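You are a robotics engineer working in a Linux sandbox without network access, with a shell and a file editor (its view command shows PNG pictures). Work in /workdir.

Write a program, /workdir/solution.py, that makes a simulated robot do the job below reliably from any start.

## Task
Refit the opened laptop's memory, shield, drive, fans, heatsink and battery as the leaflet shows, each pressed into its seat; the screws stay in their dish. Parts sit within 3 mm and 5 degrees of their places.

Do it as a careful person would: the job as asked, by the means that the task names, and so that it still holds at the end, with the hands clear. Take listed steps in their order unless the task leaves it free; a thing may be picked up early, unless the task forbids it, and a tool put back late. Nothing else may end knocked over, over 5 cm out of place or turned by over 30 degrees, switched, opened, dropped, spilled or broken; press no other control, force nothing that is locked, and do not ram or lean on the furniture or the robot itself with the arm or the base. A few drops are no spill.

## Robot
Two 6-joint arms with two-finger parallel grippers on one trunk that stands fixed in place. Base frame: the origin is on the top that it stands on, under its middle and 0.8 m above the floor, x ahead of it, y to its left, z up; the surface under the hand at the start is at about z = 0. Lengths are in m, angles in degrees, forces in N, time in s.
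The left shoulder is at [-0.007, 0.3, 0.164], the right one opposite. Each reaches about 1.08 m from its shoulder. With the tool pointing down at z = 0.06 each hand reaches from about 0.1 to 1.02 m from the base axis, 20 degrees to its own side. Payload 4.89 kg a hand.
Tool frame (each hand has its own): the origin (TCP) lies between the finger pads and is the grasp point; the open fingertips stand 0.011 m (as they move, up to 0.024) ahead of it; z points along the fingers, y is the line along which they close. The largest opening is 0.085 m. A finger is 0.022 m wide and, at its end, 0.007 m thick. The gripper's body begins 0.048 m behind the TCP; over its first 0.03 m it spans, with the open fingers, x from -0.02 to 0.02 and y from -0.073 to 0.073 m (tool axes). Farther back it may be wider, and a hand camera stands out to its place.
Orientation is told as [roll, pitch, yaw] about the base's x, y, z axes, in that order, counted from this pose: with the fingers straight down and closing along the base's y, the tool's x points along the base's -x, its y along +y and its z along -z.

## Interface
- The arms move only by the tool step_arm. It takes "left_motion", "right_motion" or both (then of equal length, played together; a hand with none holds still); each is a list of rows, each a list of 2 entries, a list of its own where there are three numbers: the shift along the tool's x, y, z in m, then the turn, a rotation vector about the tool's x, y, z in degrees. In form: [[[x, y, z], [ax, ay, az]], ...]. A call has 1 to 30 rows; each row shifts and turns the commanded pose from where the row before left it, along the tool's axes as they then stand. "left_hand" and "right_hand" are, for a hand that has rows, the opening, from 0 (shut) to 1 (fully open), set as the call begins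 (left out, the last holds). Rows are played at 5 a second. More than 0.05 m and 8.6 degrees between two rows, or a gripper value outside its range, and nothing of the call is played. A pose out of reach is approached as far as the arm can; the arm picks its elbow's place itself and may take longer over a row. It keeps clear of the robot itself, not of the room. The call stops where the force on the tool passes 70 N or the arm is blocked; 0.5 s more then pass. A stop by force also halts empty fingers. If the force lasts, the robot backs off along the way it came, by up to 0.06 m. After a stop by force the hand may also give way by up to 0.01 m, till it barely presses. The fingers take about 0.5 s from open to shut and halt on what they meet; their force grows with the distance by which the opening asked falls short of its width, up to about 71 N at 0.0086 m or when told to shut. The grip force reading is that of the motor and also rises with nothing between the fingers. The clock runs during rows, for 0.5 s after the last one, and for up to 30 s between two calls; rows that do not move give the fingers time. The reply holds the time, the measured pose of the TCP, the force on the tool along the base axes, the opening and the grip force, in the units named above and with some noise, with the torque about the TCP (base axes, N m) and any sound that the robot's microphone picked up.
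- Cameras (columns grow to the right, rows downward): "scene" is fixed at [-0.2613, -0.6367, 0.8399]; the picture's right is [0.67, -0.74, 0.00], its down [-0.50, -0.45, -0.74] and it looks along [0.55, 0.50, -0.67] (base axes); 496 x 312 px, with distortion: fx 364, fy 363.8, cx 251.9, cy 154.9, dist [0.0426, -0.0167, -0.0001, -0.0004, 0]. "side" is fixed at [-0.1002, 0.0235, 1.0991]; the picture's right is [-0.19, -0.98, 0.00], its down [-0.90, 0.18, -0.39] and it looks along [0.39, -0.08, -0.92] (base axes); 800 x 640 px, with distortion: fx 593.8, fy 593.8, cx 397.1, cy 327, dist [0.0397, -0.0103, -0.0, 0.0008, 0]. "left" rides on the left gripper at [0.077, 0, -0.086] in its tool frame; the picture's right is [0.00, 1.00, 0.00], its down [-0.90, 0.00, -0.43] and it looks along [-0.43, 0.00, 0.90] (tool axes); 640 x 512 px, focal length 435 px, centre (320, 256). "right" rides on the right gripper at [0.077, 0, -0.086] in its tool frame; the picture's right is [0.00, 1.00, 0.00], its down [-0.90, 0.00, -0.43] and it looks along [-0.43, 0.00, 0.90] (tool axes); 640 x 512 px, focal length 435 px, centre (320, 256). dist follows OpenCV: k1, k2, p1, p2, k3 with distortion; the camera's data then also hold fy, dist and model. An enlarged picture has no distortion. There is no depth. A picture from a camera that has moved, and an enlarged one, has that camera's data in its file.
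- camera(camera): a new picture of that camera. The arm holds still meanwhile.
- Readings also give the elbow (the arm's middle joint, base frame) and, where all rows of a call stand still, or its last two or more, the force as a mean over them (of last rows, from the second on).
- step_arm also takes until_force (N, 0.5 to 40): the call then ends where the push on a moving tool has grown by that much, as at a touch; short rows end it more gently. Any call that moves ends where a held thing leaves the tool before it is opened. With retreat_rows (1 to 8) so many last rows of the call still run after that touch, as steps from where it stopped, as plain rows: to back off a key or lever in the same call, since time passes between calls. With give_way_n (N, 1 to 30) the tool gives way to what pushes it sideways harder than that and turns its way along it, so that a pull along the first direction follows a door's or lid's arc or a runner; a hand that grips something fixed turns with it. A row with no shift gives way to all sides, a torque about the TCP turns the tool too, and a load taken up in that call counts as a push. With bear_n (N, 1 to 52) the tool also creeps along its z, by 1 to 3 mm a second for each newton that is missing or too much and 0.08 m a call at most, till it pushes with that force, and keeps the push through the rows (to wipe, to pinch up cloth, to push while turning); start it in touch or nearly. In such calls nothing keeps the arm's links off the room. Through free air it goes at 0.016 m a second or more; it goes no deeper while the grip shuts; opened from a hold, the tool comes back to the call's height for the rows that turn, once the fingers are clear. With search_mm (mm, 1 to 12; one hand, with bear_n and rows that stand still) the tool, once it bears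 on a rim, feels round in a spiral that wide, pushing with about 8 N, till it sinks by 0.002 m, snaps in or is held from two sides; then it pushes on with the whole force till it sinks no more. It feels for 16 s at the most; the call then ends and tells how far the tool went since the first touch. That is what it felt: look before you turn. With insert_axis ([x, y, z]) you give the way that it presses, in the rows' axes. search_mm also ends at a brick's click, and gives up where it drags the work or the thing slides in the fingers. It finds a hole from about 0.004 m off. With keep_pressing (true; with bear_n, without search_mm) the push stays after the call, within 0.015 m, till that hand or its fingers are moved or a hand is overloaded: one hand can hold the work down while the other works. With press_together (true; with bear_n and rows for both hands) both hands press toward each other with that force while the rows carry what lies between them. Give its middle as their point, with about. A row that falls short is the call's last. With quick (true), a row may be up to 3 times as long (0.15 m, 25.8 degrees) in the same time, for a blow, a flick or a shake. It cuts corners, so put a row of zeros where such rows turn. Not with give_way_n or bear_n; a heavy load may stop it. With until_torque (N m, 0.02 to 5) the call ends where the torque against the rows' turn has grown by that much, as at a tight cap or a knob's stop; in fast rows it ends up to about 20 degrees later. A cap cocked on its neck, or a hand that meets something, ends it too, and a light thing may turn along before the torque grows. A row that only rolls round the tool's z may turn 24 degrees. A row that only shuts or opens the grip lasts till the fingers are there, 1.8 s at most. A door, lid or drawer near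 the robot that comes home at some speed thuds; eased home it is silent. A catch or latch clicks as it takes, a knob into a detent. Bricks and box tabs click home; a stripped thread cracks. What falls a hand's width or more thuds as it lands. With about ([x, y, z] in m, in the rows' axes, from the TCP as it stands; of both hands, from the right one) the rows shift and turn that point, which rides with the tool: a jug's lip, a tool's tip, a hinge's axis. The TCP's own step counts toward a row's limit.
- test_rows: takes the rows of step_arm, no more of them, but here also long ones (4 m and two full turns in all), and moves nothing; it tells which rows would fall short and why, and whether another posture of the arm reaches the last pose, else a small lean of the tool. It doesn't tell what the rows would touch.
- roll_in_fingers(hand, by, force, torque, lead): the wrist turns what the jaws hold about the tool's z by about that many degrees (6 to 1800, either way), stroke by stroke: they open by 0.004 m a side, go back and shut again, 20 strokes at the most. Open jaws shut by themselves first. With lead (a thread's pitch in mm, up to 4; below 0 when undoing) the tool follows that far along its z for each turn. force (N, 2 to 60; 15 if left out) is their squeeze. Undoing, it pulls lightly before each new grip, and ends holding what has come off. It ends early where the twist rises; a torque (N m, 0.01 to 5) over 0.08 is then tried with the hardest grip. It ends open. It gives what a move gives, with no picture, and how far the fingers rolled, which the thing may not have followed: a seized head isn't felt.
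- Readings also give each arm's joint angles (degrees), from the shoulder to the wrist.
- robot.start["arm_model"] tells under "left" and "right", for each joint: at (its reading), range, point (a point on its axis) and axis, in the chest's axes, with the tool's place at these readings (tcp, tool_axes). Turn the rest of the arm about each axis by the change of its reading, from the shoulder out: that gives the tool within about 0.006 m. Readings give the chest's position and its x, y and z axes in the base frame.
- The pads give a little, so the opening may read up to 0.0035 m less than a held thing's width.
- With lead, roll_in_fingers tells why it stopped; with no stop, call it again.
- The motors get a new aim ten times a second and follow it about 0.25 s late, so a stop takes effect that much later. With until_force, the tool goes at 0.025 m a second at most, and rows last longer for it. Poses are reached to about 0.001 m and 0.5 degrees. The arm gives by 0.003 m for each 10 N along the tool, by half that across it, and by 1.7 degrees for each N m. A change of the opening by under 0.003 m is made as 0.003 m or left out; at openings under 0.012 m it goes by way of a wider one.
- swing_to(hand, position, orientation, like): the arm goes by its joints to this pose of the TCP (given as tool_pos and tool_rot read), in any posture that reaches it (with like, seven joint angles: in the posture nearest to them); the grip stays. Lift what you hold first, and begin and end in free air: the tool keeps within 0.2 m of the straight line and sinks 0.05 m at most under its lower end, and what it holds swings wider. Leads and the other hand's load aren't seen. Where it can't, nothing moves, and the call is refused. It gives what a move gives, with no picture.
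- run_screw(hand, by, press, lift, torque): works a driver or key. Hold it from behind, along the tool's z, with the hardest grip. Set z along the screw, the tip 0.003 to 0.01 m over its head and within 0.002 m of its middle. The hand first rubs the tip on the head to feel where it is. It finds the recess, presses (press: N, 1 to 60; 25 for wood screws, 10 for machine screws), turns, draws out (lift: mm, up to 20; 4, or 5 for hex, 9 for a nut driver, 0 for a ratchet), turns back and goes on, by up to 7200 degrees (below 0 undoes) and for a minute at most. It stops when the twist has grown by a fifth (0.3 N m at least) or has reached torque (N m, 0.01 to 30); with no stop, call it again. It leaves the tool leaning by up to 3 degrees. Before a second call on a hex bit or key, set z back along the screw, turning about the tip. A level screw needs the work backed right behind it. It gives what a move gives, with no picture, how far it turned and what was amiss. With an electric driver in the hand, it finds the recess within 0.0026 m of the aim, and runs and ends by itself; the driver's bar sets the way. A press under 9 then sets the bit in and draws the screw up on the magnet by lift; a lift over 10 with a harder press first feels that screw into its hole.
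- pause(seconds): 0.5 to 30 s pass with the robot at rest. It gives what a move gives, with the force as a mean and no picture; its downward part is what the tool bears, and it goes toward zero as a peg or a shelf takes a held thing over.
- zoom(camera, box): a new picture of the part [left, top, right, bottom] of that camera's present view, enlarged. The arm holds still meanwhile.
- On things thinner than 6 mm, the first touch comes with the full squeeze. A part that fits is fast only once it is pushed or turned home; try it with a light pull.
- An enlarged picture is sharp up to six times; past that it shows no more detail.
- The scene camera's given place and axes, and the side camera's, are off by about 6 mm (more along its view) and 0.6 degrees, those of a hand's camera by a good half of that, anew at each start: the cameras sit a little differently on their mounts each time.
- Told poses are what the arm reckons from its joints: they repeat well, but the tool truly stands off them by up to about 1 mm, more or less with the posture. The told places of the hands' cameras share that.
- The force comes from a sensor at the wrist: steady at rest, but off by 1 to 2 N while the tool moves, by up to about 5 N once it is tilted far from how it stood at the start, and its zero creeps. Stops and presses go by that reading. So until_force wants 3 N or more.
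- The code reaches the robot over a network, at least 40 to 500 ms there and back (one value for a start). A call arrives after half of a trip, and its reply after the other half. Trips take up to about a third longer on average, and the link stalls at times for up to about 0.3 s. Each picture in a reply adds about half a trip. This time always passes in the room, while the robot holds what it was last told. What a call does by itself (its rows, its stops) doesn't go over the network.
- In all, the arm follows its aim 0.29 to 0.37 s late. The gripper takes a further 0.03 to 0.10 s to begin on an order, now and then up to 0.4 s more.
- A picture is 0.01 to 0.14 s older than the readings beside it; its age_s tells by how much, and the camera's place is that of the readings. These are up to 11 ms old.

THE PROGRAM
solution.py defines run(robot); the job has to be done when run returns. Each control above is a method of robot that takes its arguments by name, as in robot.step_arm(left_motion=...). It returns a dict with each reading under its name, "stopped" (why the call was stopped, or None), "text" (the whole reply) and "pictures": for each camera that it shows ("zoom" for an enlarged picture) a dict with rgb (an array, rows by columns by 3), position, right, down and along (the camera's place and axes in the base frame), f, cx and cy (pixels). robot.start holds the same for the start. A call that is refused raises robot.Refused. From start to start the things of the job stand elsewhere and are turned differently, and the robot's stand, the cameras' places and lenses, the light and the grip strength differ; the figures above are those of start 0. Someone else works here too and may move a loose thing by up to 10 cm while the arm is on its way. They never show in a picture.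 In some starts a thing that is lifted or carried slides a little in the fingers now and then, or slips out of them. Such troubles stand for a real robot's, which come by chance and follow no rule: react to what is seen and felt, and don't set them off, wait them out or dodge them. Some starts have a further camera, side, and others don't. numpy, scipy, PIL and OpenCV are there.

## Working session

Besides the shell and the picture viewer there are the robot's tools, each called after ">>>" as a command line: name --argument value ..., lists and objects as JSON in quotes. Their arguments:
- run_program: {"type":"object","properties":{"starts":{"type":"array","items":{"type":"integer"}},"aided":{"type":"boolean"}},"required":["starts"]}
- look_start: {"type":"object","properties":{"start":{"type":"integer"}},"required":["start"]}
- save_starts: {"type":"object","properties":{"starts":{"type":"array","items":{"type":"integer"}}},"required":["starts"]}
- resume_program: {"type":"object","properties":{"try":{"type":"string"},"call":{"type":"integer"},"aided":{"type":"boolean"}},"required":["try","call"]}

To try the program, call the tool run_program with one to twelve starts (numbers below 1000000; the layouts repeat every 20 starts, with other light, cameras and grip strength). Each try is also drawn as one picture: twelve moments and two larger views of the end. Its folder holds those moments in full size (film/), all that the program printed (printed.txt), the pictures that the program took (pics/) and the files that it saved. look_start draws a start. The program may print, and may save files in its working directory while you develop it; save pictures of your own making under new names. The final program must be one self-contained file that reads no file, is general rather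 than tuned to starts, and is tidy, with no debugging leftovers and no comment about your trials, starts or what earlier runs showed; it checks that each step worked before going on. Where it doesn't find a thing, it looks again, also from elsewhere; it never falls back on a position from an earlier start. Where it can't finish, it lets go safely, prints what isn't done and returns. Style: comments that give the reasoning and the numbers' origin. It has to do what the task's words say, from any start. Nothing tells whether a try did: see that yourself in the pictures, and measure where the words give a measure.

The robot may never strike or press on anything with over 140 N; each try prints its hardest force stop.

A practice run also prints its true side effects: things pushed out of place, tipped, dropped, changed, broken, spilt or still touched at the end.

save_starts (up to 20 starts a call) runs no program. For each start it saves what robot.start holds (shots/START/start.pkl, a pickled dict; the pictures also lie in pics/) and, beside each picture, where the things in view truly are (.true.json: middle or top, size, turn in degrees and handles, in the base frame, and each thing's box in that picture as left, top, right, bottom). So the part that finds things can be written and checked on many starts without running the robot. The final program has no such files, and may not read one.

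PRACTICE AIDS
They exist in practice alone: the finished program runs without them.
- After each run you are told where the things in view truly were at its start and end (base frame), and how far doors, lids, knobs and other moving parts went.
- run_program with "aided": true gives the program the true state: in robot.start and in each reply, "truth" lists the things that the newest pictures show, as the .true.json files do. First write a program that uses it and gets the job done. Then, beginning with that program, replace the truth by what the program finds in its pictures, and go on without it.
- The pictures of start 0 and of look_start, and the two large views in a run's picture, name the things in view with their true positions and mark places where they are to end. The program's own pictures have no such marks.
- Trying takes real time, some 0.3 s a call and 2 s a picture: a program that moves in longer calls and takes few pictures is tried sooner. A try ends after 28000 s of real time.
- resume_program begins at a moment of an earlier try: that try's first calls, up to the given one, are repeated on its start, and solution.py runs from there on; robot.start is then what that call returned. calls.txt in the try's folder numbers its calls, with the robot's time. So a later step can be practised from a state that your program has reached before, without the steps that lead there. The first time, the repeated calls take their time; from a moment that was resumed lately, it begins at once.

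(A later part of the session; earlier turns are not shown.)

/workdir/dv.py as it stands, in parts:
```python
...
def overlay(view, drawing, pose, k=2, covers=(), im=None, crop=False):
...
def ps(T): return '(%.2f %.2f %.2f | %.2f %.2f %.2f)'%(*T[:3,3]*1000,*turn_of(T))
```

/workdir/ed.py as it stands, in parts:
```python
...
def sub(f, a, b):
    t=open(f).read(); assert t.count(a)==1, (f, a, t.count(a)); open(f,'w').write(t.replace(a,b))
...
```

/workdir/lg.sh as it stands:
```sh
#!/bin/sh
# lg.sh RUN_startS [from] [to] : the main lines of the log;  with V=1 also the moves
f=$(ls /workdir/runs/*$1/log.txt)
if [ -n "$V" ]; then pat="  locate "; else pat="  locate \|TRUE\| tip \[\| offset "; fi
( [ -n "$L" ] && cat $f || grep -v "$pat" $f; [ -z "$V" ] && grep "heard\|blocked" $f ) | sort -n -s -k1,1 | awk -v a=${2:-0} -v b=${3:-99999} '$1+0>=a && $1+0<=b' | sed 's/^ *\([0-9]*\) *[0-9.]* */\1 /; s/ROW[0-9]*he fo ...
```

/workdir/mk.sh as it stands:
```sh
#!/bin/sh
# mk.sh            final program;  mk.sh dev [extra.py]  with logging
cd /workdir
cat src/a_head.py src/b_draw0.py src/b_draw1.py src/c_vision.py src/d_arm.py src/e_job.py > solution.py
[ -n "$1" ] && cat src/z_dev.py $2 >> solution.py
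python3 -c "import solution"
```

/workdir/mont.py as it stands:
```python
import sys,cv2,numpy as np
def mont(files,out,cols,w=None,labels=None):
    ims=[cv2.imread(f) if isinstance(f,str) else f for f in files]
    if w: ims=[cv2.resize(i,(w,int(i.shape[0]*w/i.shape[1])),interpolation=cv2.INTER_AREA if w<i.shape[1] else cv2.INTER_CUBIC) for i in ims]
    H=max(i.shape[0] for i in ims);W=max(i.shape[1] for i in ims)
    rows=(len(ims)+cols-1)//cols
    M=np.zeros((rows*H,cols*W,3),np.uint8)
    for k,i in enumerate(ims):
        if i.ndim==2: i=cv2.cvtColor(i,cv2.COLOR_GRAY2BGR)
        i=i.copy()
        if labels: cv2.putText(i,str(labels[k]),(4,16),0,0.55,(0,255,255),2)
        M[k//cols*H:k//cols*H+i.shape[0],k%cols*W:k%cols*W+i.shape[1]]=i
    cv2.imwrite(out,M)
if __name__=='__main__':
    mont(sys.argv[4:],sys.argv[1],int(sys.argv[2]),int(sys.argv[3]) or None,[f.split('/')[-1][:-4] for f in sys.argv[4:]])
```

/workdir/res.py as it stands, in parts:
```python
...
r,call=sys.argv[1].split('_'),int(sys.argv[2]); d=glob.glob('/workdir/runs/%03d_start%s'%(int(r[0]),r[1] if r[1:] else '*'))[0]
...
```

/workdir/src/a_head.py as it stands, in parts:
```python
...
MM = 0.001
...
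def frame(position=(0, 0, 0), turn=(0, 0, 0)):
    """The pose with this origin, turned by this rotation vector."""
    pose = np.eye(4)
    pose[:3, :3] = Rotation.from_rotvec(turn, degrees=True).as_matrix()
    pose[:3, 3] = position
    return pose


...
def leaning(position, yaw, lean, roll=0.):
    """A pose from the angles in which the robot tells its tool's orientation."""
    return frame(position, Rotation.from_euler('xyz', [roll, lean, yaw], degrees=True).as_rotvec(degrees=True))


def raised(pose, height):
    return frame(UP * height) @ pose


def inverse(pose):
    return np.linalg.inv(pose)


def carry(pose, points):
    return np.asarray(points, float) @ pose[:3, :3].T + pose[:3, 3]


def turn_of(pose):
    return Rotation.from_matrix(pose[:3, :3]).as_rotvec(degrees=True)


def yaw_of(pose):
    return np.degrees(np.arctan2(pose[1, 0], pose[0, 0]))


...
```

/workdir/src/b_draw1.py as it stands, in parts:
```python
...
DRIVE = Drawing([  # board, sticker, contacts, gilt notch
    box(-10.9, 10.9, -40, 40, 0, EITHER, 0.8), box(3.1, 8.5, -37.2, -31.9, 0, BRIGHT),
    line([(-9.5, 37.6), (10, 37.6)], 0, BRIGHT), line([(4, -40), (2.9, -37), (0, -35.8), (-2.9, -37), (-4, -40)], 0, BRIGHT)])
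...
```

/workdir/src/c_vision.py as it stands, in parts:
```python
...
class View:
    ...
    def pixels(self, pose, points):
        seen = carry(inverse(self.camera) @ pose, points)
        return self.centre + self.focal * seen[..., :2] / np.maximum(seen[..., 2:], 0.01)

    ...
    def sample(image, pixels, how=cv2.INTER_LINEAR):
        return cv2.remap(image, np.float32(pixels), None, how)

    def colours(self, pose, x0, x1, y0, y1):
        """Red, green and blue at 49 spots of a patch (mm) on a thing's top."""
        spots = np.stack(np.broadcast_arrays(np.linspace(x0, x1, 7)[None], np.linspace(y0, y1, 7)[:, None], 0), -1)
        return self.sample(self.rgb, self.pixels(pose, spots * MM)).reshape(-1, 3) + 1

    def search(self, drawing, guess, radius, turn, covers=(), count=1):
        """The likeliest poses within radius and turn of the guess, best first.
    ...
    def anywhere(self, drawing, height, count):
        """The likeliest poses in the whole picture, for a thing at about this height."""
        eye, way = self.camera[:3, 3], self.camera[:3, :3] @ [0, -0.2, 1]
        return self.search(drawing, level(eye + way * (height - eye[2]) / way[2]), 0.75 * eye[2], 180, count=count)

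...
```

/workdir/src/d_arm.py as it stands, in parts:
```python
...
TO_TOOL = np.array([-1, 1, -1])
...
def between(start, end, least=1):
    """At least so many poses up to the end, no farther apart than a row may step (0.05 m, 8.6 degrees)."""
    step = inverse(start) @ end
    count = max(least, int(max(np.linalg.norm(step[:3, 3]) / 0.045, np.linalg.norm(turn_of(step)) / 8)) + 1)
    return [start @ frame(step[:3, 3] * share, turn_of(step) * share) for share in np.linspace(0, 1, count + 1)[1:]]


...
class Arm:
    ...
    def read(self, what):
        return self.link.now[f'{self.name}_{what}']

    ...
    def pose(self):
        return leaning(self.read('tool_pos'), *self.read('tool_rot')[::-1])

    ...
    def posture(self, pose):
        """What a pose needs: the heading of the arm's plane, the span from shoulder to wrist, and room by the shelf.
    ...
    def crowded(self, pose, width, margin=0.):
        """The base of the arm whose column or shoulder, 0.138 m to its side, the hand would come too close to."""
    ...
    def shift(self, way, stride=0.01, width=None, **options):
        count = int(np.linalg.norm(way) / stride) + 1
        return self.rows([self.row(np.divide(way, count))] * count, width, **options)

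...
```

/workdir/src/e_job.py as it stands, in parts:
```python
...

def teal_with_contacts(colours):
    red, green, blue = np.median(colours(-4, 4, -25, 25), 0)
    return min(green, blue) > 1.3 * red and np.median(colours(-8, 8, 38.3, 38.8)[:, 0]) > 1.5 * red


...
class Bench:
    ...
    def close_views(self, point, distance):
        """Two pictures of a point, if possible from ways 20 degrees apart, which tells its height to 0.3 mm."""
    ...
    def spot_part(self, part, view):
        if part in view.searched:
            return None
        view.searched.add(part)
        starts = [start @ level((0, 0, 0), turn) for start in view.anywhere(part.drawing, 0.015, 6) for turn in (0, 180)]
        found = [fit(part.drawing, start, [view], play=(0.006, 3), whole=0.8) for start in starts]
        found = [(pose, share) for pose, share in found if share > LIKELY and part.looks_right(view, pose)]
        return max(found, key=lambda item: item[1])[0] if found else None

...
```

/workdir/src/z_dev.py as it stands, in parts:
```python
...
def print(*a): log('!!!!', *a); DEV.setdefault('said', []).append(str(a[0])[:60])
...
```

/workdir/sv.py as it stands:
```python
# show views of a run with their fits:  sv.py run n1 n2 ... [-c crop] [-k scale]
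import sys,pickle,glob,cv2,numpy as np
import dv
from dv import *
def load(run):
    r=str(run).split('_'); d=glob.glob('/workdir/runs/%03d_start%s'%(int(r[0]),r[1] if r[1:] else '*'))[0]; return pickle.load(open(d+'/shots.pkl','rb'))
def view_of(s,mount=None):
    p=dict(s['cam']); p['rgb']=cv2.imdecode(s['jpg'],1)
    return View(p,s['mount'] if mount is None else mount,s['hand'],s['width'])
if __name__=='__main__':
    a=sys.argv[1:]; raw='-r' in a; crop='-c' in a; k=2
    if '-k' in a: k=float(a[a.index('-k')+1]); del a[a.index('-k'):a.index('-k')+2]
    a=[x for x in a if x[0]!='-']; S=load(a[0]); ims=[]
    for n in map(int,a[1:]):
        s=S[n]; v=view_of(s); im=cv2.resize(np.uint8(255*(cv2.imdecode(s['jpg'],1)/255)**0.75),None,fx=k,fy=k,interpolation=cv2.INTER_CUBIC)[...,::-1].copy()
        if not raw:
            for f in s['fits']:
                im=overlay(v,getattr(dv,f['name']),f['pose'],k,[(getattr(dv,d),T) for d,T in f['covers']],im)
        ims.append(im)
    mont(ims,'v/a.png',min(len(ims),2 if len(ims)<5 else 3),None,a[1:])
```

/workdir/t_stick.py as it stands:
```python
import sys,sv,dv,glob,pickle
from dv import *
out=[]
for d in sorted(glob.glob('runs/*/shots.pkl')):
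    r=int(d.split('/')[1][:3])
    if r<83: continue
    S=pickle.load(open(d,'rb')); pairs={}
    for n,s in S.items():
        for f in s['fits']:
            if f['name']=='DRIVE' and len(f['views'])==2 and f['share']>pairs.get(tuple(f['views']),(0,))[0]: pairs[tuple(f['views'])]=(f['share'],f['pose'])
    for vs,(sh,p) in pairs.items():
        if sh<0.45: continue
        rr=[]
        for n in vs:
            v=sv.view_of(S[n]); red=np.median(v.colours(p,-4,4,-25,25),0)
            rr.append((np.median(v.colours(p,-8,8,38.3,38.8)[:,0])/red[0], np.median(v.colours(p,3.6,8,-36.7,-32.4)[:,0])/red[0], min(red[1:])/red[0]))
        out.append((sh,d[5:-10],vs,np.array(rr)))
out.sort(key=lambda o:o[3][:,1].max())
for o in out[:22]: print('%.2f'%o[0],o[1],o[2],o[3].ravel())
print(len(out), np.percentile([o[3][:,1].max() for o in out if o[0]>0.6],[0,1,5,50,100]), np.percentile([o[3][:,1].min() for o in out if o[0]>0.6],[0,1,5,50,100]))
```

```bash
cd /workdir && ./lg.sh 098_start48 70 700 | grep -v "spot\|calibrated" | cut -c1-130 | head -130
```

```text
70 INSPECT memory left (0.07 -0.03 0.15 | 0.04 -0.59 -0.67)
70 ==== SEATED memory (0.07 -0.03 0.15 | 0.04 -0.59 -0.67)
74 INSPECT drive left (8.08 329.34 3.84 | 0.57 -0.09 89.40)
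74 >> pick drive grip 0 at (-104.16 325.07 16.64 | 0.57 -0.09 89.60)
85 >> place drive
87 !!!! drive: the drive is not between the fingers
97 INSPECT drive left (10.92 301.73 -6.14 | 1.01 1.23 -97.86)
97 >> pick drive grip 0 at (-101.24 297.47 6.66 | 1.00 1.23 -97.66)
103 !!!! drive: the fingers find no room beside the drive
110 INSPECT drive left (10.63 301.69 -6.10 | 0.75 1.34 -98.07)
110 >> pick drive grip 1 at (-101.52 297.42 6.70 | 0.75 1.34 -97.87)
115 !!!! drive: the fingers find no room beside the drive
122 INSPECT drive left (10.64 301.70 -5.58 | 0.57 0.99 -98.11)
122 >> pick drive grip 2 at (-101.51 297.44 7.22 | 0.57 0.99 -97.91)
136 >> place drive
159 INSPECT drive left (5.54 10.93 2.22 | 3.76 -0.83 1.73)
159 >> pick drive grip 0 at (-105.60 6.65 15.02 | 3.76 -0.82 1.93)
166 !!!! drive: the fingers find no room beside the drive
173 INSPECT drive left (5.54 11.36 1.27 | 2.59 -0.68 1.42)
173 >> pick drive grip 1 at (-105.60 7.08 14.07 | 2.59 -0.67 1.62)
175 !!!! drive: the left hand fell short
180 INSPECT drive left (5.49 11.29 1.22 | 3.54 -0.50 1.84)
180 >> pick drive grip 2 at (-105.65 7.01 14.02 | 3.54 -0.50 2.04)
188 !!!! drive: the fingers find no room beside the drive
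195 INSPECT drive left (5.43 11.41 1.70 | 2.57 -0.08 1.42)
195 >> pick drive grip 3 at (-105.71 7.13 14.50 | 2.57 -0.07 1.62)
197 !!!! drive: the left hand fell short
202 INSPECT drive left (5.44 11.27 1.47 | 2.72 -0.36 1.43)
202 >> pick drive grip 4 at (-105.70 6.99 14.27 | 2.72 -0.35 1.63)
204 !!!! drive: the left hand fell short
209 INSPECT drive left (5.39 11.13 1.58 | 3.79 -0.48 1.77)
209 >> nudge drive
224 INSPECT drive left (6.45 11.10 1.91 | 3.23 -0.42 -0.45)
224 >> pick drive grip 0 at (-104.69 6.82 14.71 | 3.23 -0.41 -0.25)
234 !!!! drive: the fingers find no room beside the drive
241 INSPECT drive left (6.47 11.18 1.73 | 3.23 -0.51 -0.46)
241 >> pick drive grip 1 at (-104.67 6.91 14.53 | 3.23 -0.51 -0.26)
243 !!!! drive: the left hand fell short
248 INSPECT drive left (6.47 11.26 1.74 | 2.99 -0.46 -0.55)
248 >> pick drive grip 2 at (-104.67 6.98 14.54 | 2.99 -0.45 -0.35)
258 !!!! drive: the fingers find no room beside the drive
265 INSPECT drive left (6.65 8.61 0.35 | 2.84 -1.84 -0.68)
265 >> slide drive
276 INSPECT drive left (6.52 11.06 1.49 | 2.88 -0.53 -0.65)
276 >> pick drive grip 3 at (-104.62 6.78 14.29 | 2.88 -0.53 -0.45)
278 !!!! drive: the left hand fell short
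283 INSPECT drive left (6.62 11.11 1.17 | 2.67 -0.91 -0.72)
283 >> pick drive grip 4 at (-104.52 6.83 13.97 | 2.67 -0.90 -0.52)
292 !!!! drive: the fingers find no room beside the drive
299 INSPECT drive left (6.54 10.96 1.34 | 3.15 -0.79 -0.62)
299 >> nudge drive
314 INSPECT drive left (8.14 30.47 2.92 | 2.71 -1.90 -0.80)
314 >> pick drive grip 0 at (-103.07 26.20 15.72 | 2.71 -1.89 -0.60)
321 !!!! drive: the fingers find no room beside the drive
328 INSPECT drive left (8.04 13.63 2.17 | 3.34 -1.43 -0.52)
328 >> pick drive grip 1 at (-103.11 9.36 14.97 | 3.34 -1.43 -0.32)
336 !!!! drive: the fingers find no room beside the drive
341 !!!! drive: the left hand fell short
344 !!!! drive: the left hand fell short
347 !!!! drive: the left hand fell short
350 !!!! drive: the left hand fell short
353 !!!! drive: the left hand fell short
356 !!!! drive: the left hand fell short
359 !!!! drive: the left hand fell short
362 !!!! drive: the left hand fell short
365 !!!! drive: the left hand fell short
368 !!!! drive: the left hand fell short
371 !!!! drive: the left hand fell short
372 !!!! Stopped: the drive does not go into its seat. Not refitted: drive, shield, brown fan, black fan, heatsink, battery
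```

```bash
cd /workdir && python3 - <<'EOF'
import sv,dv,cv2
from dv import *
S=sv.load('98_48'); ims=[]
ns=[74,95,97,122,156,159,299,328]
for n in ns:
    s=S[n]; v=sv.view_of(s); f=max([f for f in s['fits'] if f['name']=='DRIVE'],key=lambda f:f['share'])
    c=v.pixels(f['pose'],np.zeros((1,3)))[0]; im=cv2.imdecode(s['jpg'],1)
    x0=int(np.clip(c[0]-130,0,380)); y0=int(np.clip(c[1]-130,0,252))
    ims.append(cv2.resize(np.uint8(255*(im[y0:y0+260,x0:x0+260]/255)**0.75),None,fx=1.7,fy=1.7,interpolation=cv2.INTER_CUBIC)[...,::-1].copy())
    print(n,[ (t['centre'],t.get('yaw'),t.get('tilt')) for t in s['truth'] if t['name']=='teal ssd'])
mont(ims,'v/a.png',4,None,[str(n) for n in ns])
EOF
grep -n "TRUE teal" runs/098_start48/log.txt | head -5; V=1 ./lg.sh 098_start48 84 98 | grep -v TRUE
```

```text
74 [([0.196, 0.026, 0.016], 0.0, 0)]
95 [([0.196, -0.001, 0.006], -8.0, 0)]
97 [([0.196, -0.001, 0.006], -8.0, 0)]
122 [([0.196, -0.001, 0.006], -8.0, 0)]
156 [([0.194, -0.295, 0.013], 92.0, 3)]
159 [([0.194, -0.295, 0.013], 92.0, 3)]
299 [([0.195, -0.295, 0.013], 90.0, 3)]
328 [([0.196, -0.292, 0.013], 90.0, 4)]
64: 74  148.9    TRUE teal ssd [0.196, 0.026, 0.016] 0.0 0 [0.015, 0.017]
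91: 97  194.2    TRUE teal ssd [0.196, -0.001, 0.006] -8.0 0 [0.005, 0.007]
100:110  222.9    TRUE teal ssd [0.196, -0.001, 0.006] -8.0 0 [0.005, 0.007]
108:122  242.9    TRUE teal ssd [0.196, -0.001, 0.006] -8.0 0 [0.005, 0.007]
141:159  309.4    TRUE teal ssd [0.194, -0.295, 0.013] 92.0 3 [0.01, 0.017]
85 >> place drive
87 left {} tip [195.02 -52.67 47.2 ] [0.2, 0.4, 67.8] F [-0.3, 0.6, 0.1] w 0.0772 0.1 ['stopped in row 6 (leftthe held thing left the tool; th']
87 !!!! drive: the drive is not between the fingers
88 left {'left_hand': 0.944} tip [194.91 -52.66 48.21] [0.3, 0.4, 67.8] F [-0.4, 0.4, 0.3] w 0.0801 0.1 
93 spot drive 91 (200.41 -3.10 11.51 | -0.58 -0.70 -97.89)
97 INSPECT drive left (10.92 301.73 -6.14 | 1.01 1.23 -97.86)
97 >> pick drive grip 0 at (-101.24 297.47 6.66 | 1.00 1.23 -97.66)
```

View /workdir/v/a.png

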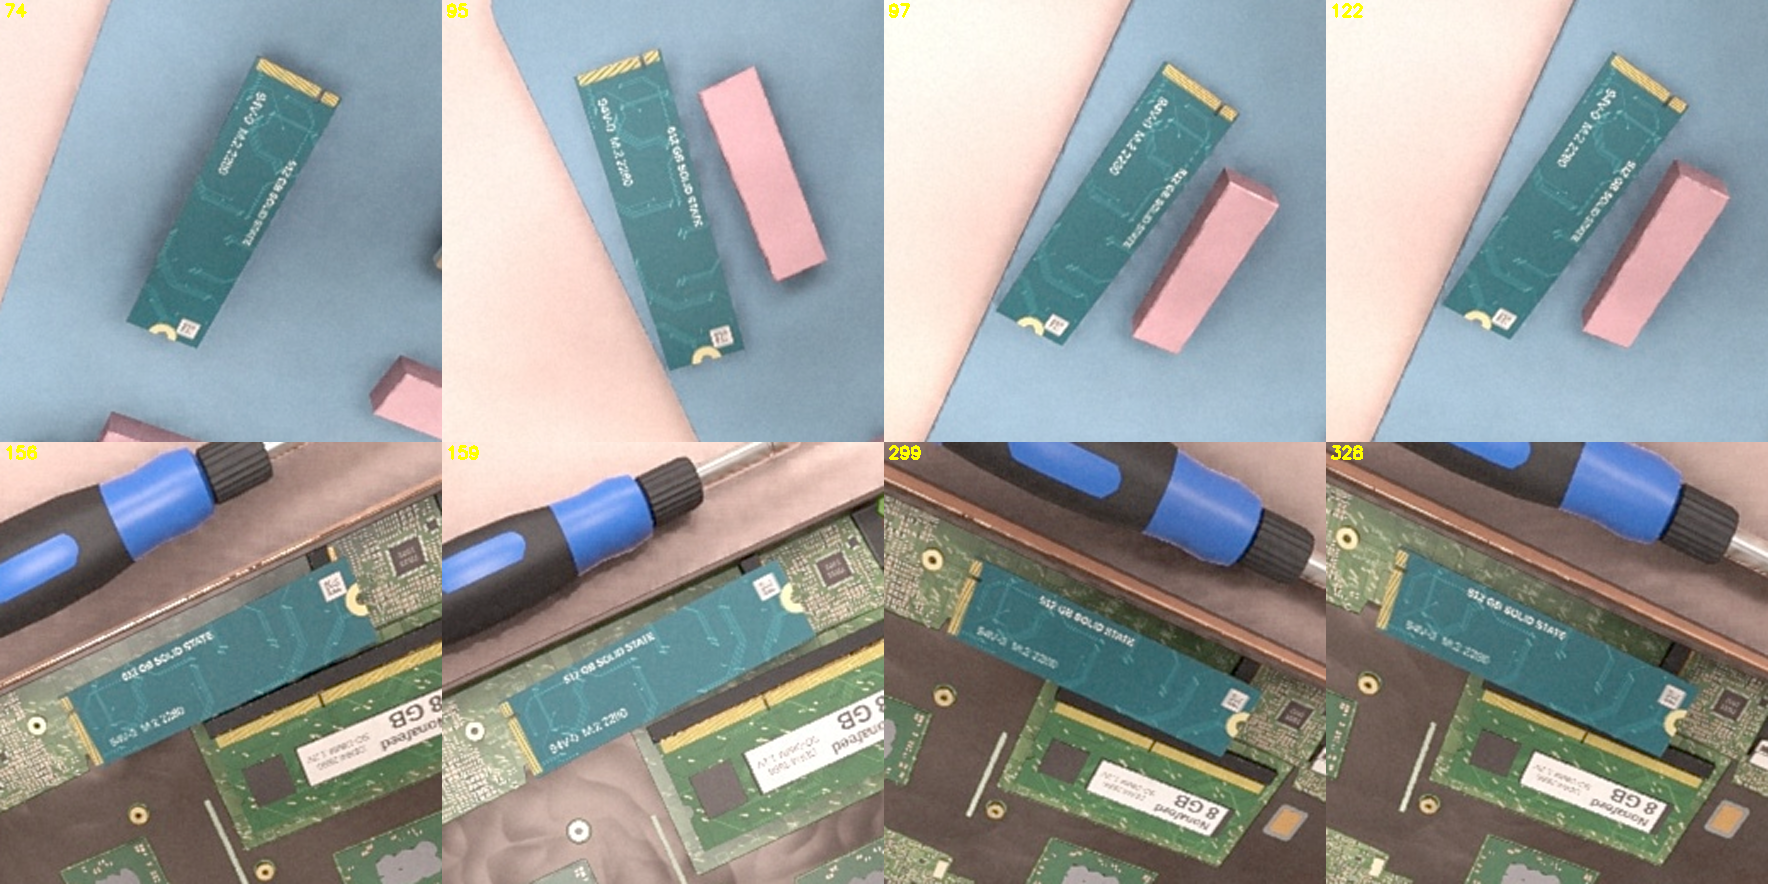

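```bash
cd /workdir && V=1 ./lg.sh 098_start48 128 177 | grep -v TRUE; V=1 ./lg.sh 098_start48 326 348 | grep -v TRUE; grep calibrated runs/098_start48/log.txt; ls runs/098_start48/film; cat res.py
```

```text
131 left dn tip [199.05 -4.94 7.91] [0.1, -14.4, -98.3] F [-0.3, 0.4, 1.4] w 0.0853 0.5 ['touch']
133 left {'left_hand': 0.908} tip [199.44 -6. 8.1 ] [0.0, -14.3, -98.4] F [-0.5, 0.2, 1.9] w 0.0796 18.1 
136 >> place drive
139 offset drive (0.99 -5.66 40.33 | -0.29 -0.07 0.10) held (-1.06 -5.86 -12.72 | -0.43 15.07 -3.86) True
141 left dn tip [ 190.26 -298.22 30.57] [0.2, -15.4, 4.0] F [-0.9, 1.9, 0.4] w 0.0796 18.1 
142 offset drive (0.39 -2.26 17.21 | 0.35 -0.44 0.18) held (-1.15 -8.20 -12.60 | -0.30 14.80 -3.83) True
144 offset drive (-0.36 -0.22 17.50 | 0.09 0.12 0.28) held (-1.35 -8.36 -12.50 | -0.14 14.66 -3.75) True
145 left dn tip [ 189.71 -296.11 23.23] [-0.2, -14.7, 4.1] F [-0.6, 1.2, 0.1] w 0.0796 18.1 
150 offset drive (-0.05 0.37 10.28 | 0.26 0.01 -0.03) held (-1.51 -8.36 -12.42 | 0.07 14.52 -3.55) True
151 left dn tip [ 190.51 -295.5 19.53] [0.0, -14.7, 3.6] F [-0.8, 1.3, 2.4] w 0.0796 17.8 
152 left {'left_hand': 0.972} tip [ 190.4 -295.32 19.74] [0.0, -14.7, 3.6] F [-0.9, 1.1, 0.2] w 0.0827 0.1 
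159 INSPECT drive left (5.54 10.93 2.22 | 3.76 -0.83 1.73)
159 >> pick drive grip 0 at (-105.60 6.65 15.02 | 3.76 -0.82 1.93)
164 left dn tip [ 195.22 -293.08 18.69] [3.6, -0.7, 1.5] F [-0.7, 0.1, 0.6] w 0.0827 0.2 
166 left dn tip [ 195.31 -292.43 13.91] [3.7, -0.2, 2.1] F [0.1, 1.1, -0.1] w 0.0853 0.1 ['touch']
166 !!!! drive: the fingers find no room beside the drive
167 left {'left_hand': 1.0} tip [ 195.11 -292.95 15.21] [3.6, -0.2, 2.1] F [-0.2, -0.1, 0.5] w 0.0853 0.1 
173 INSPECT drive left (5.54 11.36 1.27 | 2.59 -0.68 1.42)
173 >> pick drive grip 1 at (-105.60 7.08 14.07 | 2.59 -0.67 1.62)
175 !!!! drive: the left hand fell short
176 left {'left_hand': 0.378} tip [ 207.64 -285.4 84.99] [-0.2, -14.3, 49.0] F [-0.2, 0.8, 0.4] w 0.0325 0.0 
328 INSPECT drive left (8.04 13.63 2.17 | 3.34 -1.43 -0.52)
328 >> pick drive grip 1 at (-103.11 9.36 14.97 | 3.34 -1.43 -0.32)
332 left dn tip [ 197.92 -287.57 21.74] [-1.3, -19.3, 90.1] F [-0.3, 0.2, 0.6] w 0.0283 0.1 
336 left dn tip [ 197.04 -287.21 20.01] [-1.9, -19.7, 90.3] F [0.1, 0.8, 0.7] w 0.0283 0.3 ['touch']
336 !!!! drive: the fingers find no room beside the drive
337 left {'left_hand': 0.368} tip [ 197.04 -287.35 20.16] [-1.9, -19.6, 90.3] F [0.3, 1.1, 0.1] w 0.0317 0.1 
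341 !!!! drive: the left hand fell short
342 left {'left_hand': 1.0} tip [ 205.28 -295.5 84.42] [-1.8, -14.5, 65.0] F [-0.4, 0.9, -0.3] w 0.0853 0.1 
344 !!!! drive: the left hand fell short
345 left {'left_hand': 1.0} tip [ 205.28 -295.5 84.42] [-1.8, -14.5, 65.0] F [-0.7, 1.1, -0.3] w 0.0853 0.1 
347 !!!! drive: the left hand fell short
348 left {'left_hand': 1.0} tip [ 205.28 -295.5 84.42] [-1.8, -14.5, 65.0] F [-0.5, 1.0, -0.4] w 0.0853 0.1 
 14   32.3 calibrated True left (-1.15 -2.61 -3.78 | 0.08 0.36 0.10) laptop (300.77 -299.83 -0.01 | 0.00 0.00 -0.17)
00_0s.png
01_24s.png
02_64s.png
03_89s.png
04_117s.png
05_167s.png
06_214s.png
07_299s.png
08_374s.png
09_466s.png
10_642s.png
11_701s.png
# res.py RUN CALL < body : builds solution.py that goes on from that call with the job's state
import sys,pickle,glob,os,textwrap
r,call=sys.argv[1].split('_'),int(sys.argv[2]); d=glob.glob('/workdir/runs/%03d_start%s'%(int(r[0]),r[1] if r[1:] else '*'))[0]
st=pickle.load(open(d+'/states.pkl','rb'))[call]
open('/workdir/extra.py','w').write('\ndef dev_run(robot):\n    job = restore(robot, %r, %d); arm = job.arm\n'%(st,call)+textwrap.indent(sys.stdin.read(),'    '))
os.system('/workdir/mk.sh dev extra.py'); print(os.path.relpath(d,'/workdir'),call)
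```

```bash
cd /workdir && cp -r src src_bak_0500 && cat ed.py && python3 - <<'EOF'
from ed import *
sub(E,'''def teal_with_contacts(colours):
    red, green, blue = np.median(colours(-4, 4, -25, 25), 0)
    return min(green, blue) > 1.3 * red and np.median(colours(-8, 8, 38.3, 38.8)[:, 0]) > 1.5 * red
''','''def teal_with_sticker(colours):
    red, green, blue = np.median(colours(-4, 4, -25, 25), 0)
    contacts, sticker = colours(-8, 8, 38.3, 38.8), colours(3.6, 8, -36.7, -32.4)
    return min(green, blue) > 1.3 * red and min(np.median(contacts[:, 0]), np.median(sticker[:, 0])) > 1.7 * red
''')
sub(E,"teal_with_contacts","teal_with_sticker")
sub(E,"view.anywhere(part.drawing, 0.015, 6)","view.anywhere(part.drawing, 0.015, 12)")
EOF
cat > t_stick2.py <<'EOF'
exec(open('t_stick.py').read().split('out.sort')[0])
good=[o for o in out if o[3][:,1].max()>1.7 and o[3][:,2].max()>1.3]
m=np.array([o[3][:,:2].min(1) for o in good]); print(len(good), np.percentile(m.max(1),[0,1,5,50]), np.percentile(m.min(1),[0,1,5,50]))
for o in sorted(good,key=lambda o:o[3][:,:2].min(1).max())[:6]: print('%.2f'%o[0],o[1],o[2],o[3].ravel())
for o in out:
    if o[3][:,1].max()<=1.7 and o[3][:,1].max()>1.33: print('rej %.2f'%o[0],o[1],o[2],o[3].ravel())
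EOF
python3 t_stick2.py
python3 res.py 98_48 342 <<'EOF'
def rows_of(poses):
    start = arm.pose
    poses = [pose for a, b in zip([start] + poses, poses) for pose in between(a, b)]
    steps = [inverse(a) @ b for a, b in zip([start] + poses, poses)]
    return [[(TO_TOOL * s[:3, 3]).tolist(), (TO_TOOL * turn_of(s)).tolist()] for s in steps]
log('at', ps(arm.pose), 'crowded', arm.crowded(arm.pose, 0.085), arm.posture(arm.pose))
away = (arm.pose[:3, 3] - arm.other_base) * [1, 1, 0]; away /= np.linalg.norm(away)
for name, goal in dict(away=frame(0.08 * away) @ arm.pose, up=raised(arm.pose, 0.08), turn=leaning(arm.pose[:3, 3], 20, -14), turnb=leaning(arm.pose[:3, 3], 90, -14), upright=leaning(arm.pose[:3, 3], 65, 0)).items():
    t = _time.time(); r = robot.test_rows(left_motion=rows_of([goal])); log(name, '%.1f s' % (_time.time() - t), {k: v for k, v in r.items() if k != 'pictures'})
arm.shift(0.08 * away, 0.02); log('at', ps(arm.pose))
v = job.close_views(job.places[BY['drive']][:3, 3], 0.19); log('at', ps(arm.pose))
EOF
```

```text
A,C,D,E,Z=['/workdir/src/%s.py'%f for f in('a_head','c_vision','d_arm','e_job','z_dev')]
def sub(f, a, b):
    t=open(f).read(); assert t.count(a)==1, (f, a, t.count(a)); open(f,'w').write(t.replace(a,b))
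def cut(f, a, b, new):
    t=open(f).read(); i=t.index(a); j=t.index(b,i) if b else len(t); open(f,'w').write(t[:i]+new+t[j:])
213 [1.052 1.119 2.862 4.28 ] [0.921 1.019 2.167 2.894]
0.51 089_start3 (411, 413) [1.052 1.422 1.574 0.987 2.21  2.179]
0.46 089_start9 (141, 143) [1.015 1.494 1.922 1.093 2.075 2.523]
0.48 089_start14 (141, 143) [1.048 1.563 1.622 1.117 4.108 2.128]
0.55 083_start21 (83, 85) [1.134 3.379 1.806 1.101 5.061 2.158]
0.55 098_start48 (312, 314) [2.17  1.513 1.717 2.342 1.871 2.011]
0.90 089_start3 (477, 479) [2.405 2.865 1.504 2.41  2.592 1.644]
rej 0.75 098_start48 (108, 110) [1.528 1.305 1.701 2.744 1.532 1.975]
rej 0.76 098_start48 (120, 122) [1.607 1.376 1.705 2.773 1.515 1.981]
rej 0.75 098_start48 (171, 173) [1.867 1.129 1.762 2.568 1.377 2.188]
rej 0.74 098_start48 (178, 180) [1.934 1.168 1.75  2.309 1.39  2.157]
rej 0.71 098_start48 (193, 195) [2.024 1.194 1.744 2.307 1.365 2.146]
rej 0.73 098_start48 (200, 202) [1.955 1.123 1.766 2.498 1.355 2.156]
rej 0.75 098_start48 (222, 224) [2.28  1.162 1.71  2.474 1.567 2.123]
rej 0.73 098_start48 (239, 241) [1.821 1.118 1.754 2.422 1.395 2.159]
rej 0.73 098_start48 (246, 248) [1.968 1.149 1.744 2.483 1.463 2.172]
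rej 0.74 098_start48 (274, 276) [1.992 1.213 1.754 2.335 1.369 2.162]
rej 0.73 098_start48 (281, 283) [1.892 1.157 1.767 2.288 1.411 2.161]
rej 0.72 098_start48 (326, 328) [1.976 1.112 1.728 2.392 1.416 2.09 ]
runs/098_start48 342
```

>>> resume_program --try "runs/098_start48" --call 342 --aided true

```text
start 48: the program ran to its end; ended at 674 s after 10 calls; force stops 0; side effects: none; picture: runs/099_start48/film.png
truly, at the start (base frame, m): memory module middle [0.229, 0.121, 0.016], turned -90.0 degrees; memory shield middle [0.163, 0.122, 0.013], turned -90.0 degrees; teal ssd middle [0.196, 0.026, 0.016], turned 0.0 degrees; brown cooling fan middle [0.186, 0.319, 0.018], turned -90.0 degrees; black cooling fan middle [0.189, 0.228, 0.018], turned -90.0 degrees; heatsink middle [0.336, 0.181, 0.016], turned -90.0 degrees; laptop battery middle [0.474, -0.43, 0.005], turned -90.0 degrees; bit magnetiser middle [0.435, -0.021, 0.01], turned -90.0 degrees; laptop leaflet middle [0.585, -0.059, 0.133], turned -90.0 degrees; red screwdriver middle [0.33, -0.062, 0.007], turned 98.0 degrees; laptop parts rest middle [0.259, 0.176, 0.008], turned -90.0 degrees; white antenna lead middle [0.271, -0.104, 0.005], turned to 0.0 degrees (shut 0.0, open 150.0); drive tester middle [0.59, -0.66, 0.012], turned -90.0 degrees; test button middle [0.584, -0.693, 0.026], slid to -0.0 (shut 0.0, open 0.002); nylon spudger middle [0.38, -0.634, 0.003], turned 87.0 degrees; right fan wheel middle [0.197, 0.221, 0.018], turned to -0.0 degrees (shut 0.0, open 360.0)
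truly, at the end (base frame, m): memory module middle [0.227, -0.269, 0.012], turned -90.0 degrees; memory shield middle [0.163, 0.122, 0.013], turned -90.0 degrees; teal ssd middle [0.197, -0.292, 0.013], turned 90.0 degrees; brown cooling fan middle [0.186, 0.319, 0.018], turned -90.0 degrees; black cooling fan middle [0.189, 0.228, 0.018], turned -90.0 degrees; heatsink middle [0.336, 0.181, 0.016], turned -90.0 degrees; laptop battery middle [0.474, -0.43, 0.005], turned -90.0 degrees; blue precision screwdriver middle [0.152, -0.287, 0.011], turned 1.0 degrees; opened laptop middle [0.298, -0.3, 0.012], turned -90.0 degrees; laptop lid middle [0.299, -0.3, 0.003], turned to -0.0 degrees (shut 0.0, open 135.0); touchpad connector latch middle [0.314, -0.276, 0.012], turned to -0.0 degrees (shut 0.0, open 90.0); keyboard connector latch middle [0.315, -0.314, 0.012], turned to -0.0 degrees (shut 0.0, open 90.0); backlight connector latch middle [0.315, -0.339, 0.012], turned to -0.0 degrees (shut 0.0, open 90.0); sensor connector latch middle [0.315, -0.35, 0.012], turned to -0.0 degrees (shut 0.0, open 90.0); audio board connector latch middle [0.313, -0.219, 0.012], turned to -0.0 degrees (shut 0.0, open 90.0); backlight ribbon cable middle [0.326, -0.339, 0.01], turned to -0.0 degrees (shut 0.0, open 50.0)
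truly, parts that move: white antenna lead turns from 0 (shut) to 150 (open) degrees: 0 at the start, 0 to 0 on the way, 0 at the end; test button slides from 0 (shut) to 2 (open) mm: -0 at the start, -0 to -0 on the way, -0 at the end; right fan wheel turns from 0 (shut) to 360 (open) degrees: -0 at the start, -0 to -0 on the way, -0 at the end; usb board ribbon cable turns from 0 (shut) to 50 (open) degrees: -0 at the start, -0 to -0 on the way, -0 at the end; left fan wheel turns from 0 (shut) to 360 (open) degrees: 0 at the start, 0 to 0 on the way, -0 at the end; audio board ribbon cable turns from 0 (shut) to 50 (open) degrees: -0 at the start, -0 to -0 on the way, -0 at the end; keyboard connector latch turns from 0 (shut) to 90 (open) degrees: -0 at the start, -0 to -0 on the way, -0 at the end; keyboard ribbon cable turns from 0 (shut) to 50 (open) degrees: -0 at the start, -0 to -0 on the way, 0 at the end
real 9 s; 0 troubles; s 1 seated
```

```bash
cd /workdir && cat runs/099_start48/log.txt | cut -c1-700; python3 - <<'EOF'
import sv,dv,cv2
from dv import *
ims=[];lab=[]
for run,n in (('89_3',411),('89_3',413),('89_9',141),('89_9',143),('89_14',141),('89_14',143),('83_21',83),('83_21',85)):
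    S=sv.load(run)
    s=S[n]; v=sv.view_of(s); f=max([f for f in s['fits'] if f['name']=='DRIVE'],key=lambda f:f['share'])
    c=v.pixels(f['pose'],np.zeros((1,3)))[0]; im=overlay(v,DRIVE,f['pose'],1.7)
    x0=int(1.7*np.clip(c[0]-130,0,380)); y0=int(1.7*np.clip(c[1]-130,0,252))
    ims.append(im[y0:y0+440,x0:x0+440].copy()); lab.append('%s %d'%(run,n))
mont(ims,'v/a.png',4,None,lab)
EOF
```

```text
342  661.4 at (203.80 -297.50 94.50 | 6.63 -13.92 64.40) crowded None (np.float64(-71.83457313008451), np.float64(0.6909591416999289), np.float64(0.2684726813350727))
342  661.4 away 0.2 s {'stopped': None, 'text': 'every row is in reach', 'every row is in reach': '', 'truth': [{'name': 'memory module', 'centre': [0.227, -0.269, 0.012], 'size': [0.067, 0.03, 0.003], 'yaw': -90.0, 'tilt': 0, 'foot_top_z': [0.011, 0.013]}, {'name': 'memory shield', 'centre': [0.163, 0.122, 0.013], 'size': [0.074, 0.043, 0.004], 'yaw': -90.0, 'tilt': 0, 'foot_top_z': [0.011, 0.015]}, {'name': 'teal ssd', 'centre': [0.197, -0.292, 0.013], 'size': [0.08, 0.022, 0.002], 'yaw': 90.0, 'tilt': 4, 'foot_top_z': [0.01, 0.017]}, {'name': 'brown cooling fan', 'centre': [0.186, 0.319, 0.018], 'size': [0.071, 0.091, 0.006], 'yaw': -90.0, 'tilt': 0, 'foot_top_z': [0.015, 0.021]}, {'name'
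342  661.4 up 0.3 s {'stopped': None, 'text': 'every row is in reach', 'every row is in reach': '', 'truth': [{'name': 'memory module', 'centre': [0.227, -0.269, 0.012], 'size': [0.067, 0.03, 0.003], 'yaw': -90.0, 'tilt': 0, 'foot_top_z': [0.011, 0.013]}, {'name': 'memory shield', 'centre': [0.163, 0.122, 0.013], 'size': [0.074, 0.043, 0.004], 'yaw': -90.0, 'tilt': 0, 'foot_top_z': [0.011, 0.015]}, {'name': 'teal ssd', 'centre': [0.197, -0.292, 0.013], 'size': [0.08, 0.022, 0.002], 'yaw': 90.0, 'tilt': 4, 'foot_top_z': [0.01, 0.017]}, {'name': 'brown cooling fan', 'centre': [0.186, 0.319, 0.018], 'size': [0.071, 0.091, 0.006], 'yaw': -90.0, 'tilt': 0, 'foot_top_z': [0.015, 0.021]}, {'name': 
342  661.4 turn 0.3 s {'stopped': None, 'text': 'left hand would fall short: row 1, 2, 3, 4, 5, 6 (row 1: the arm would meet the other arm; short by 0.0 m and 7.0 degrees; another posture of the arm reaches the last pose)', 'left hand would fall short': 'row 1, 2, 3, 4, 5, 6 (row 1: the arm would meet the other arm; short by 0.0 m and 7.0 degrees; another posture of the arm reaches the last pose)', 'truth': [{'name': 'memory module', 'centre': [0.227, -0.269, 0.012], 'size': [0.067, 0.03, 0.003], 'yaw': -90.0, 'tilt': 0, 'foot_top_z': [0.011, 0.013]}, {'name': 'memory shield', 'centre': [0.163, 0.122, 0.013], 'size': [0.074, 0.043, 0.004], 'yaw': -90.0, 'tilt': 0, 'foot_top_z': [0.011, 0.015
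342  661.4 turnb 0.3 s {'stopped': None, 'text': 'every row is in reach', 'every row is in reach': '', 'truth': [{'name': 'memory module', 'centre': [0.227, -0.269, 0.012], 'size': [0.067, 0.03, 0.003], 'yaw': -90.0, 'tilt': 0, 'foot_top_z': [0.011, 0.013]}, {'name': 'memory shield', 'centre': [0.163, 0.122, 0.013], 'size': [0.074, 0.043, 0.004], 'yaw': -90.0, 'tilt': 0, 'foot_top_z': [0.011, 0.015]}, {'name': 'teal ssd', 'centre': [0.197, -0.292, 0.013], 'size': [0.08, 0.022, 0.002], 'yaw': 90.0, 'tilt': 4, 'foot_top_z': [0.01, 0.017]}, {'name': 'brown cooling fan', 'centre': [0.186, 0.319, 0.018], 'size': [0.071, 0.091, 0.006], 'yaw': -90.0, 'tilt': 0, 'foot_top_z': [0.015, 0.021]}, {'name
342  661.4 upright 0.2 s {'stopped': None, 'text': 'every row is in reach', 'every row is in reach': '', 'truth': [{'name': 'memory module', 'centre': [0.227, -0.269, 0.012], 'size': [0.067, 0.03, 0.003], 'yaw': -90.0, 'tilt': 0, 'foot_top_z': [0.011, 0.013]}, {'name': 'memory shield', 'centre': [0.163, 0.122, 0.013], 'size': [0.074, 0.043, 0.004], 'yaw': -90.0, 'tilt': 0, 'foot_top_z': [0.011, 0.015]}, {'name': 'teal ssd', 'centre': [0.197, -0.292, 0.013], 'size': [0.08, 0.022, 0.002], 'yaw': 90.0, 'tilt': 4, 'foot_top_z': [0.01, 0.017]}, {'name': 'brown cooling fan', 'centre': [0.186, 0.319, 0.018], 'size': [0.071, 0.091, 0.006], 'yaw': -90.0, 'tilt': 0, 'foot_top_z': [0.015, 0.021]}, {'na
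343  665.2 at (264.50 -245.70 94.10 | 6.71 -13.86 64.42)
347  673.1 at (206.70 -286.10 117.60 | 2.80 -11.77 24.83)
```

View /workdir/v/a.png

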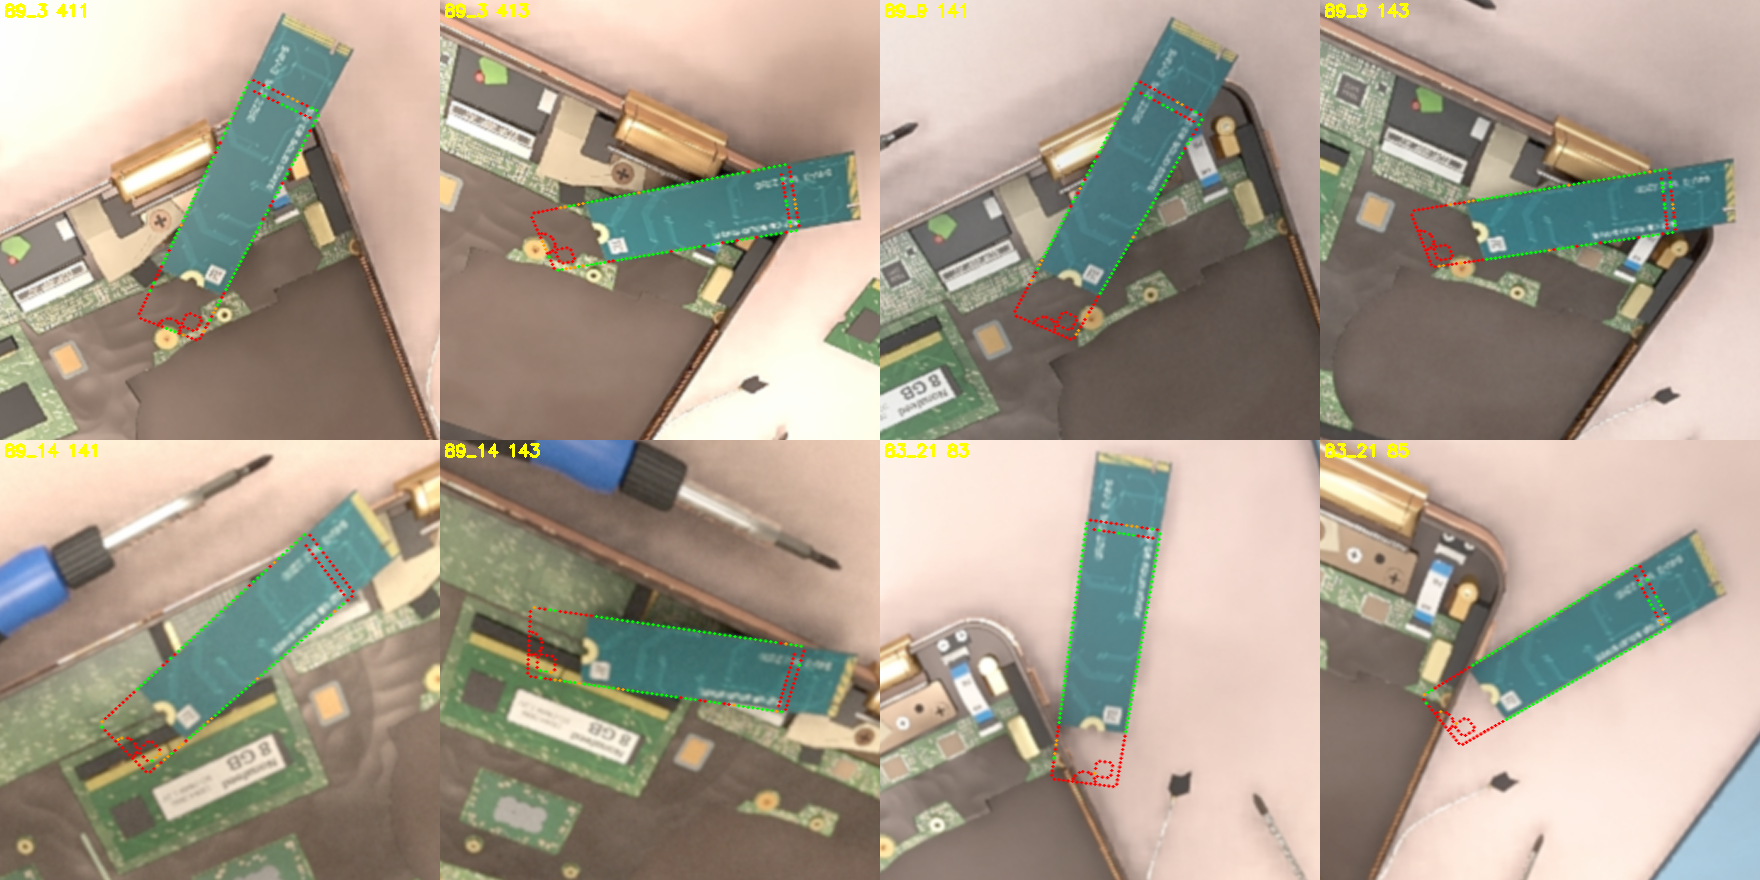

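```bash
cd /workdir && cat > t_foot.py <<'EOF'
import sv,dv,cv2,pickle,re,glob
from dv import *
ev=[('69_6',561),('92_18',226),('97_18',201),('97_3',208),('98_41',430),('98_42',608),('98_44',None)]
k=10
x0,x1,y0,y1=-115,-45,-125,-55
def rect(run,n):
    S=sv.load(run); r=run.split('_'); d=glob.glob('runs/%03d_start%s'%(int(r[0]),r[1]))[0]
    L=pickle.loads(pickle.load(open(d+'/states.pkl','rb'))[n])['laptop']
    v=sv.view_of(S[n]); X,Y=np.meshgrid(np.arange(x0,x1,1/k),np.arange(y1,y0,-1/k))
    return np.uint8(255*(v.sample(np.float32(cv2.imdecode(S[n]['jpg'],1)),v.pixels(L,np.dstack([X,Y,X*0+13.5])*MM),cv2.INTER_CUBIC).clip(0,255)/255)**0.6)[...,::-1].copy()
S=sv.load('98_41'); ns=[n for n,s in S.items() if any(f['name']=='BLACK_FAN' and len(f['views'])==2 for f in s['fits'])][-2:]
nh=[n for n,s in S.items() if any(f['name']=='HEATSINK' and len(f['views'])==2 for f in s['fits'])][-1:]
ims=[rect('98_41',n) for n in ns+nh]
for run,n in ev[:-1]:
    r=run.split('_'); d=glob.glob('runs/%03d_start%s'%(int(r[0]),r[1]))[0]
    L=pickle.loads(pickle.load(open(d+'/states.pkl','rb'))[n])['laptop']
    l=[l for l in open(d+'/log.txt') if l.split()[0]==str(n) and 'passed' in l][0]
    m=re.search(r'tip \[(.*?)\] \[(.*?)\].* w (\S+)',l); tip=np.array(m[1].split(),float); rot=np.array(m[2].split(','),float); w=float(m[3])*1000
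    T=inverse(L)@leaning(tip*MM,*rot[::-1]); print(run,n,T[:3,3]*1000,yaw_of(T),w)
    for side in(-1,1):
        P=carry(T,np.array([(a,side*b,0) for a,b in((-11,w/2),(11,w/2),(11,w/2+7),(-11,w/2+7))])*MM)*1000
        for im in ims: cv2.polylines(im,[np.int32(np.c_[(P[:,0]-x0)*k,(y1-P[:,1])*k])],True,(0,0,255) if run=='98_42' else (0,255,255),1)
mont(ims,'v/a.png',3,None,['a','b','c'])
EOF
python3 t_foot.py
```

```text
69_6 561 [-82.05  -87.145  13.587] 90.38572124490298 16.8
92_18 226 [-82.752 -86.733  13.682] 90.49318128990994 16.5
97_18 201 [-81.574 -87.146  13.813] 89.71181312543507 15.9
97_3 208 [-81.989 -87.849  12.717] 90.3526687341021 15.8
98_41 430 [-81.199 -88.305  13.575] 90.55956601820165 16.0
98_42 608 [-84.516 -86.387  12.83 ] 90.12293681719179 16.0
```

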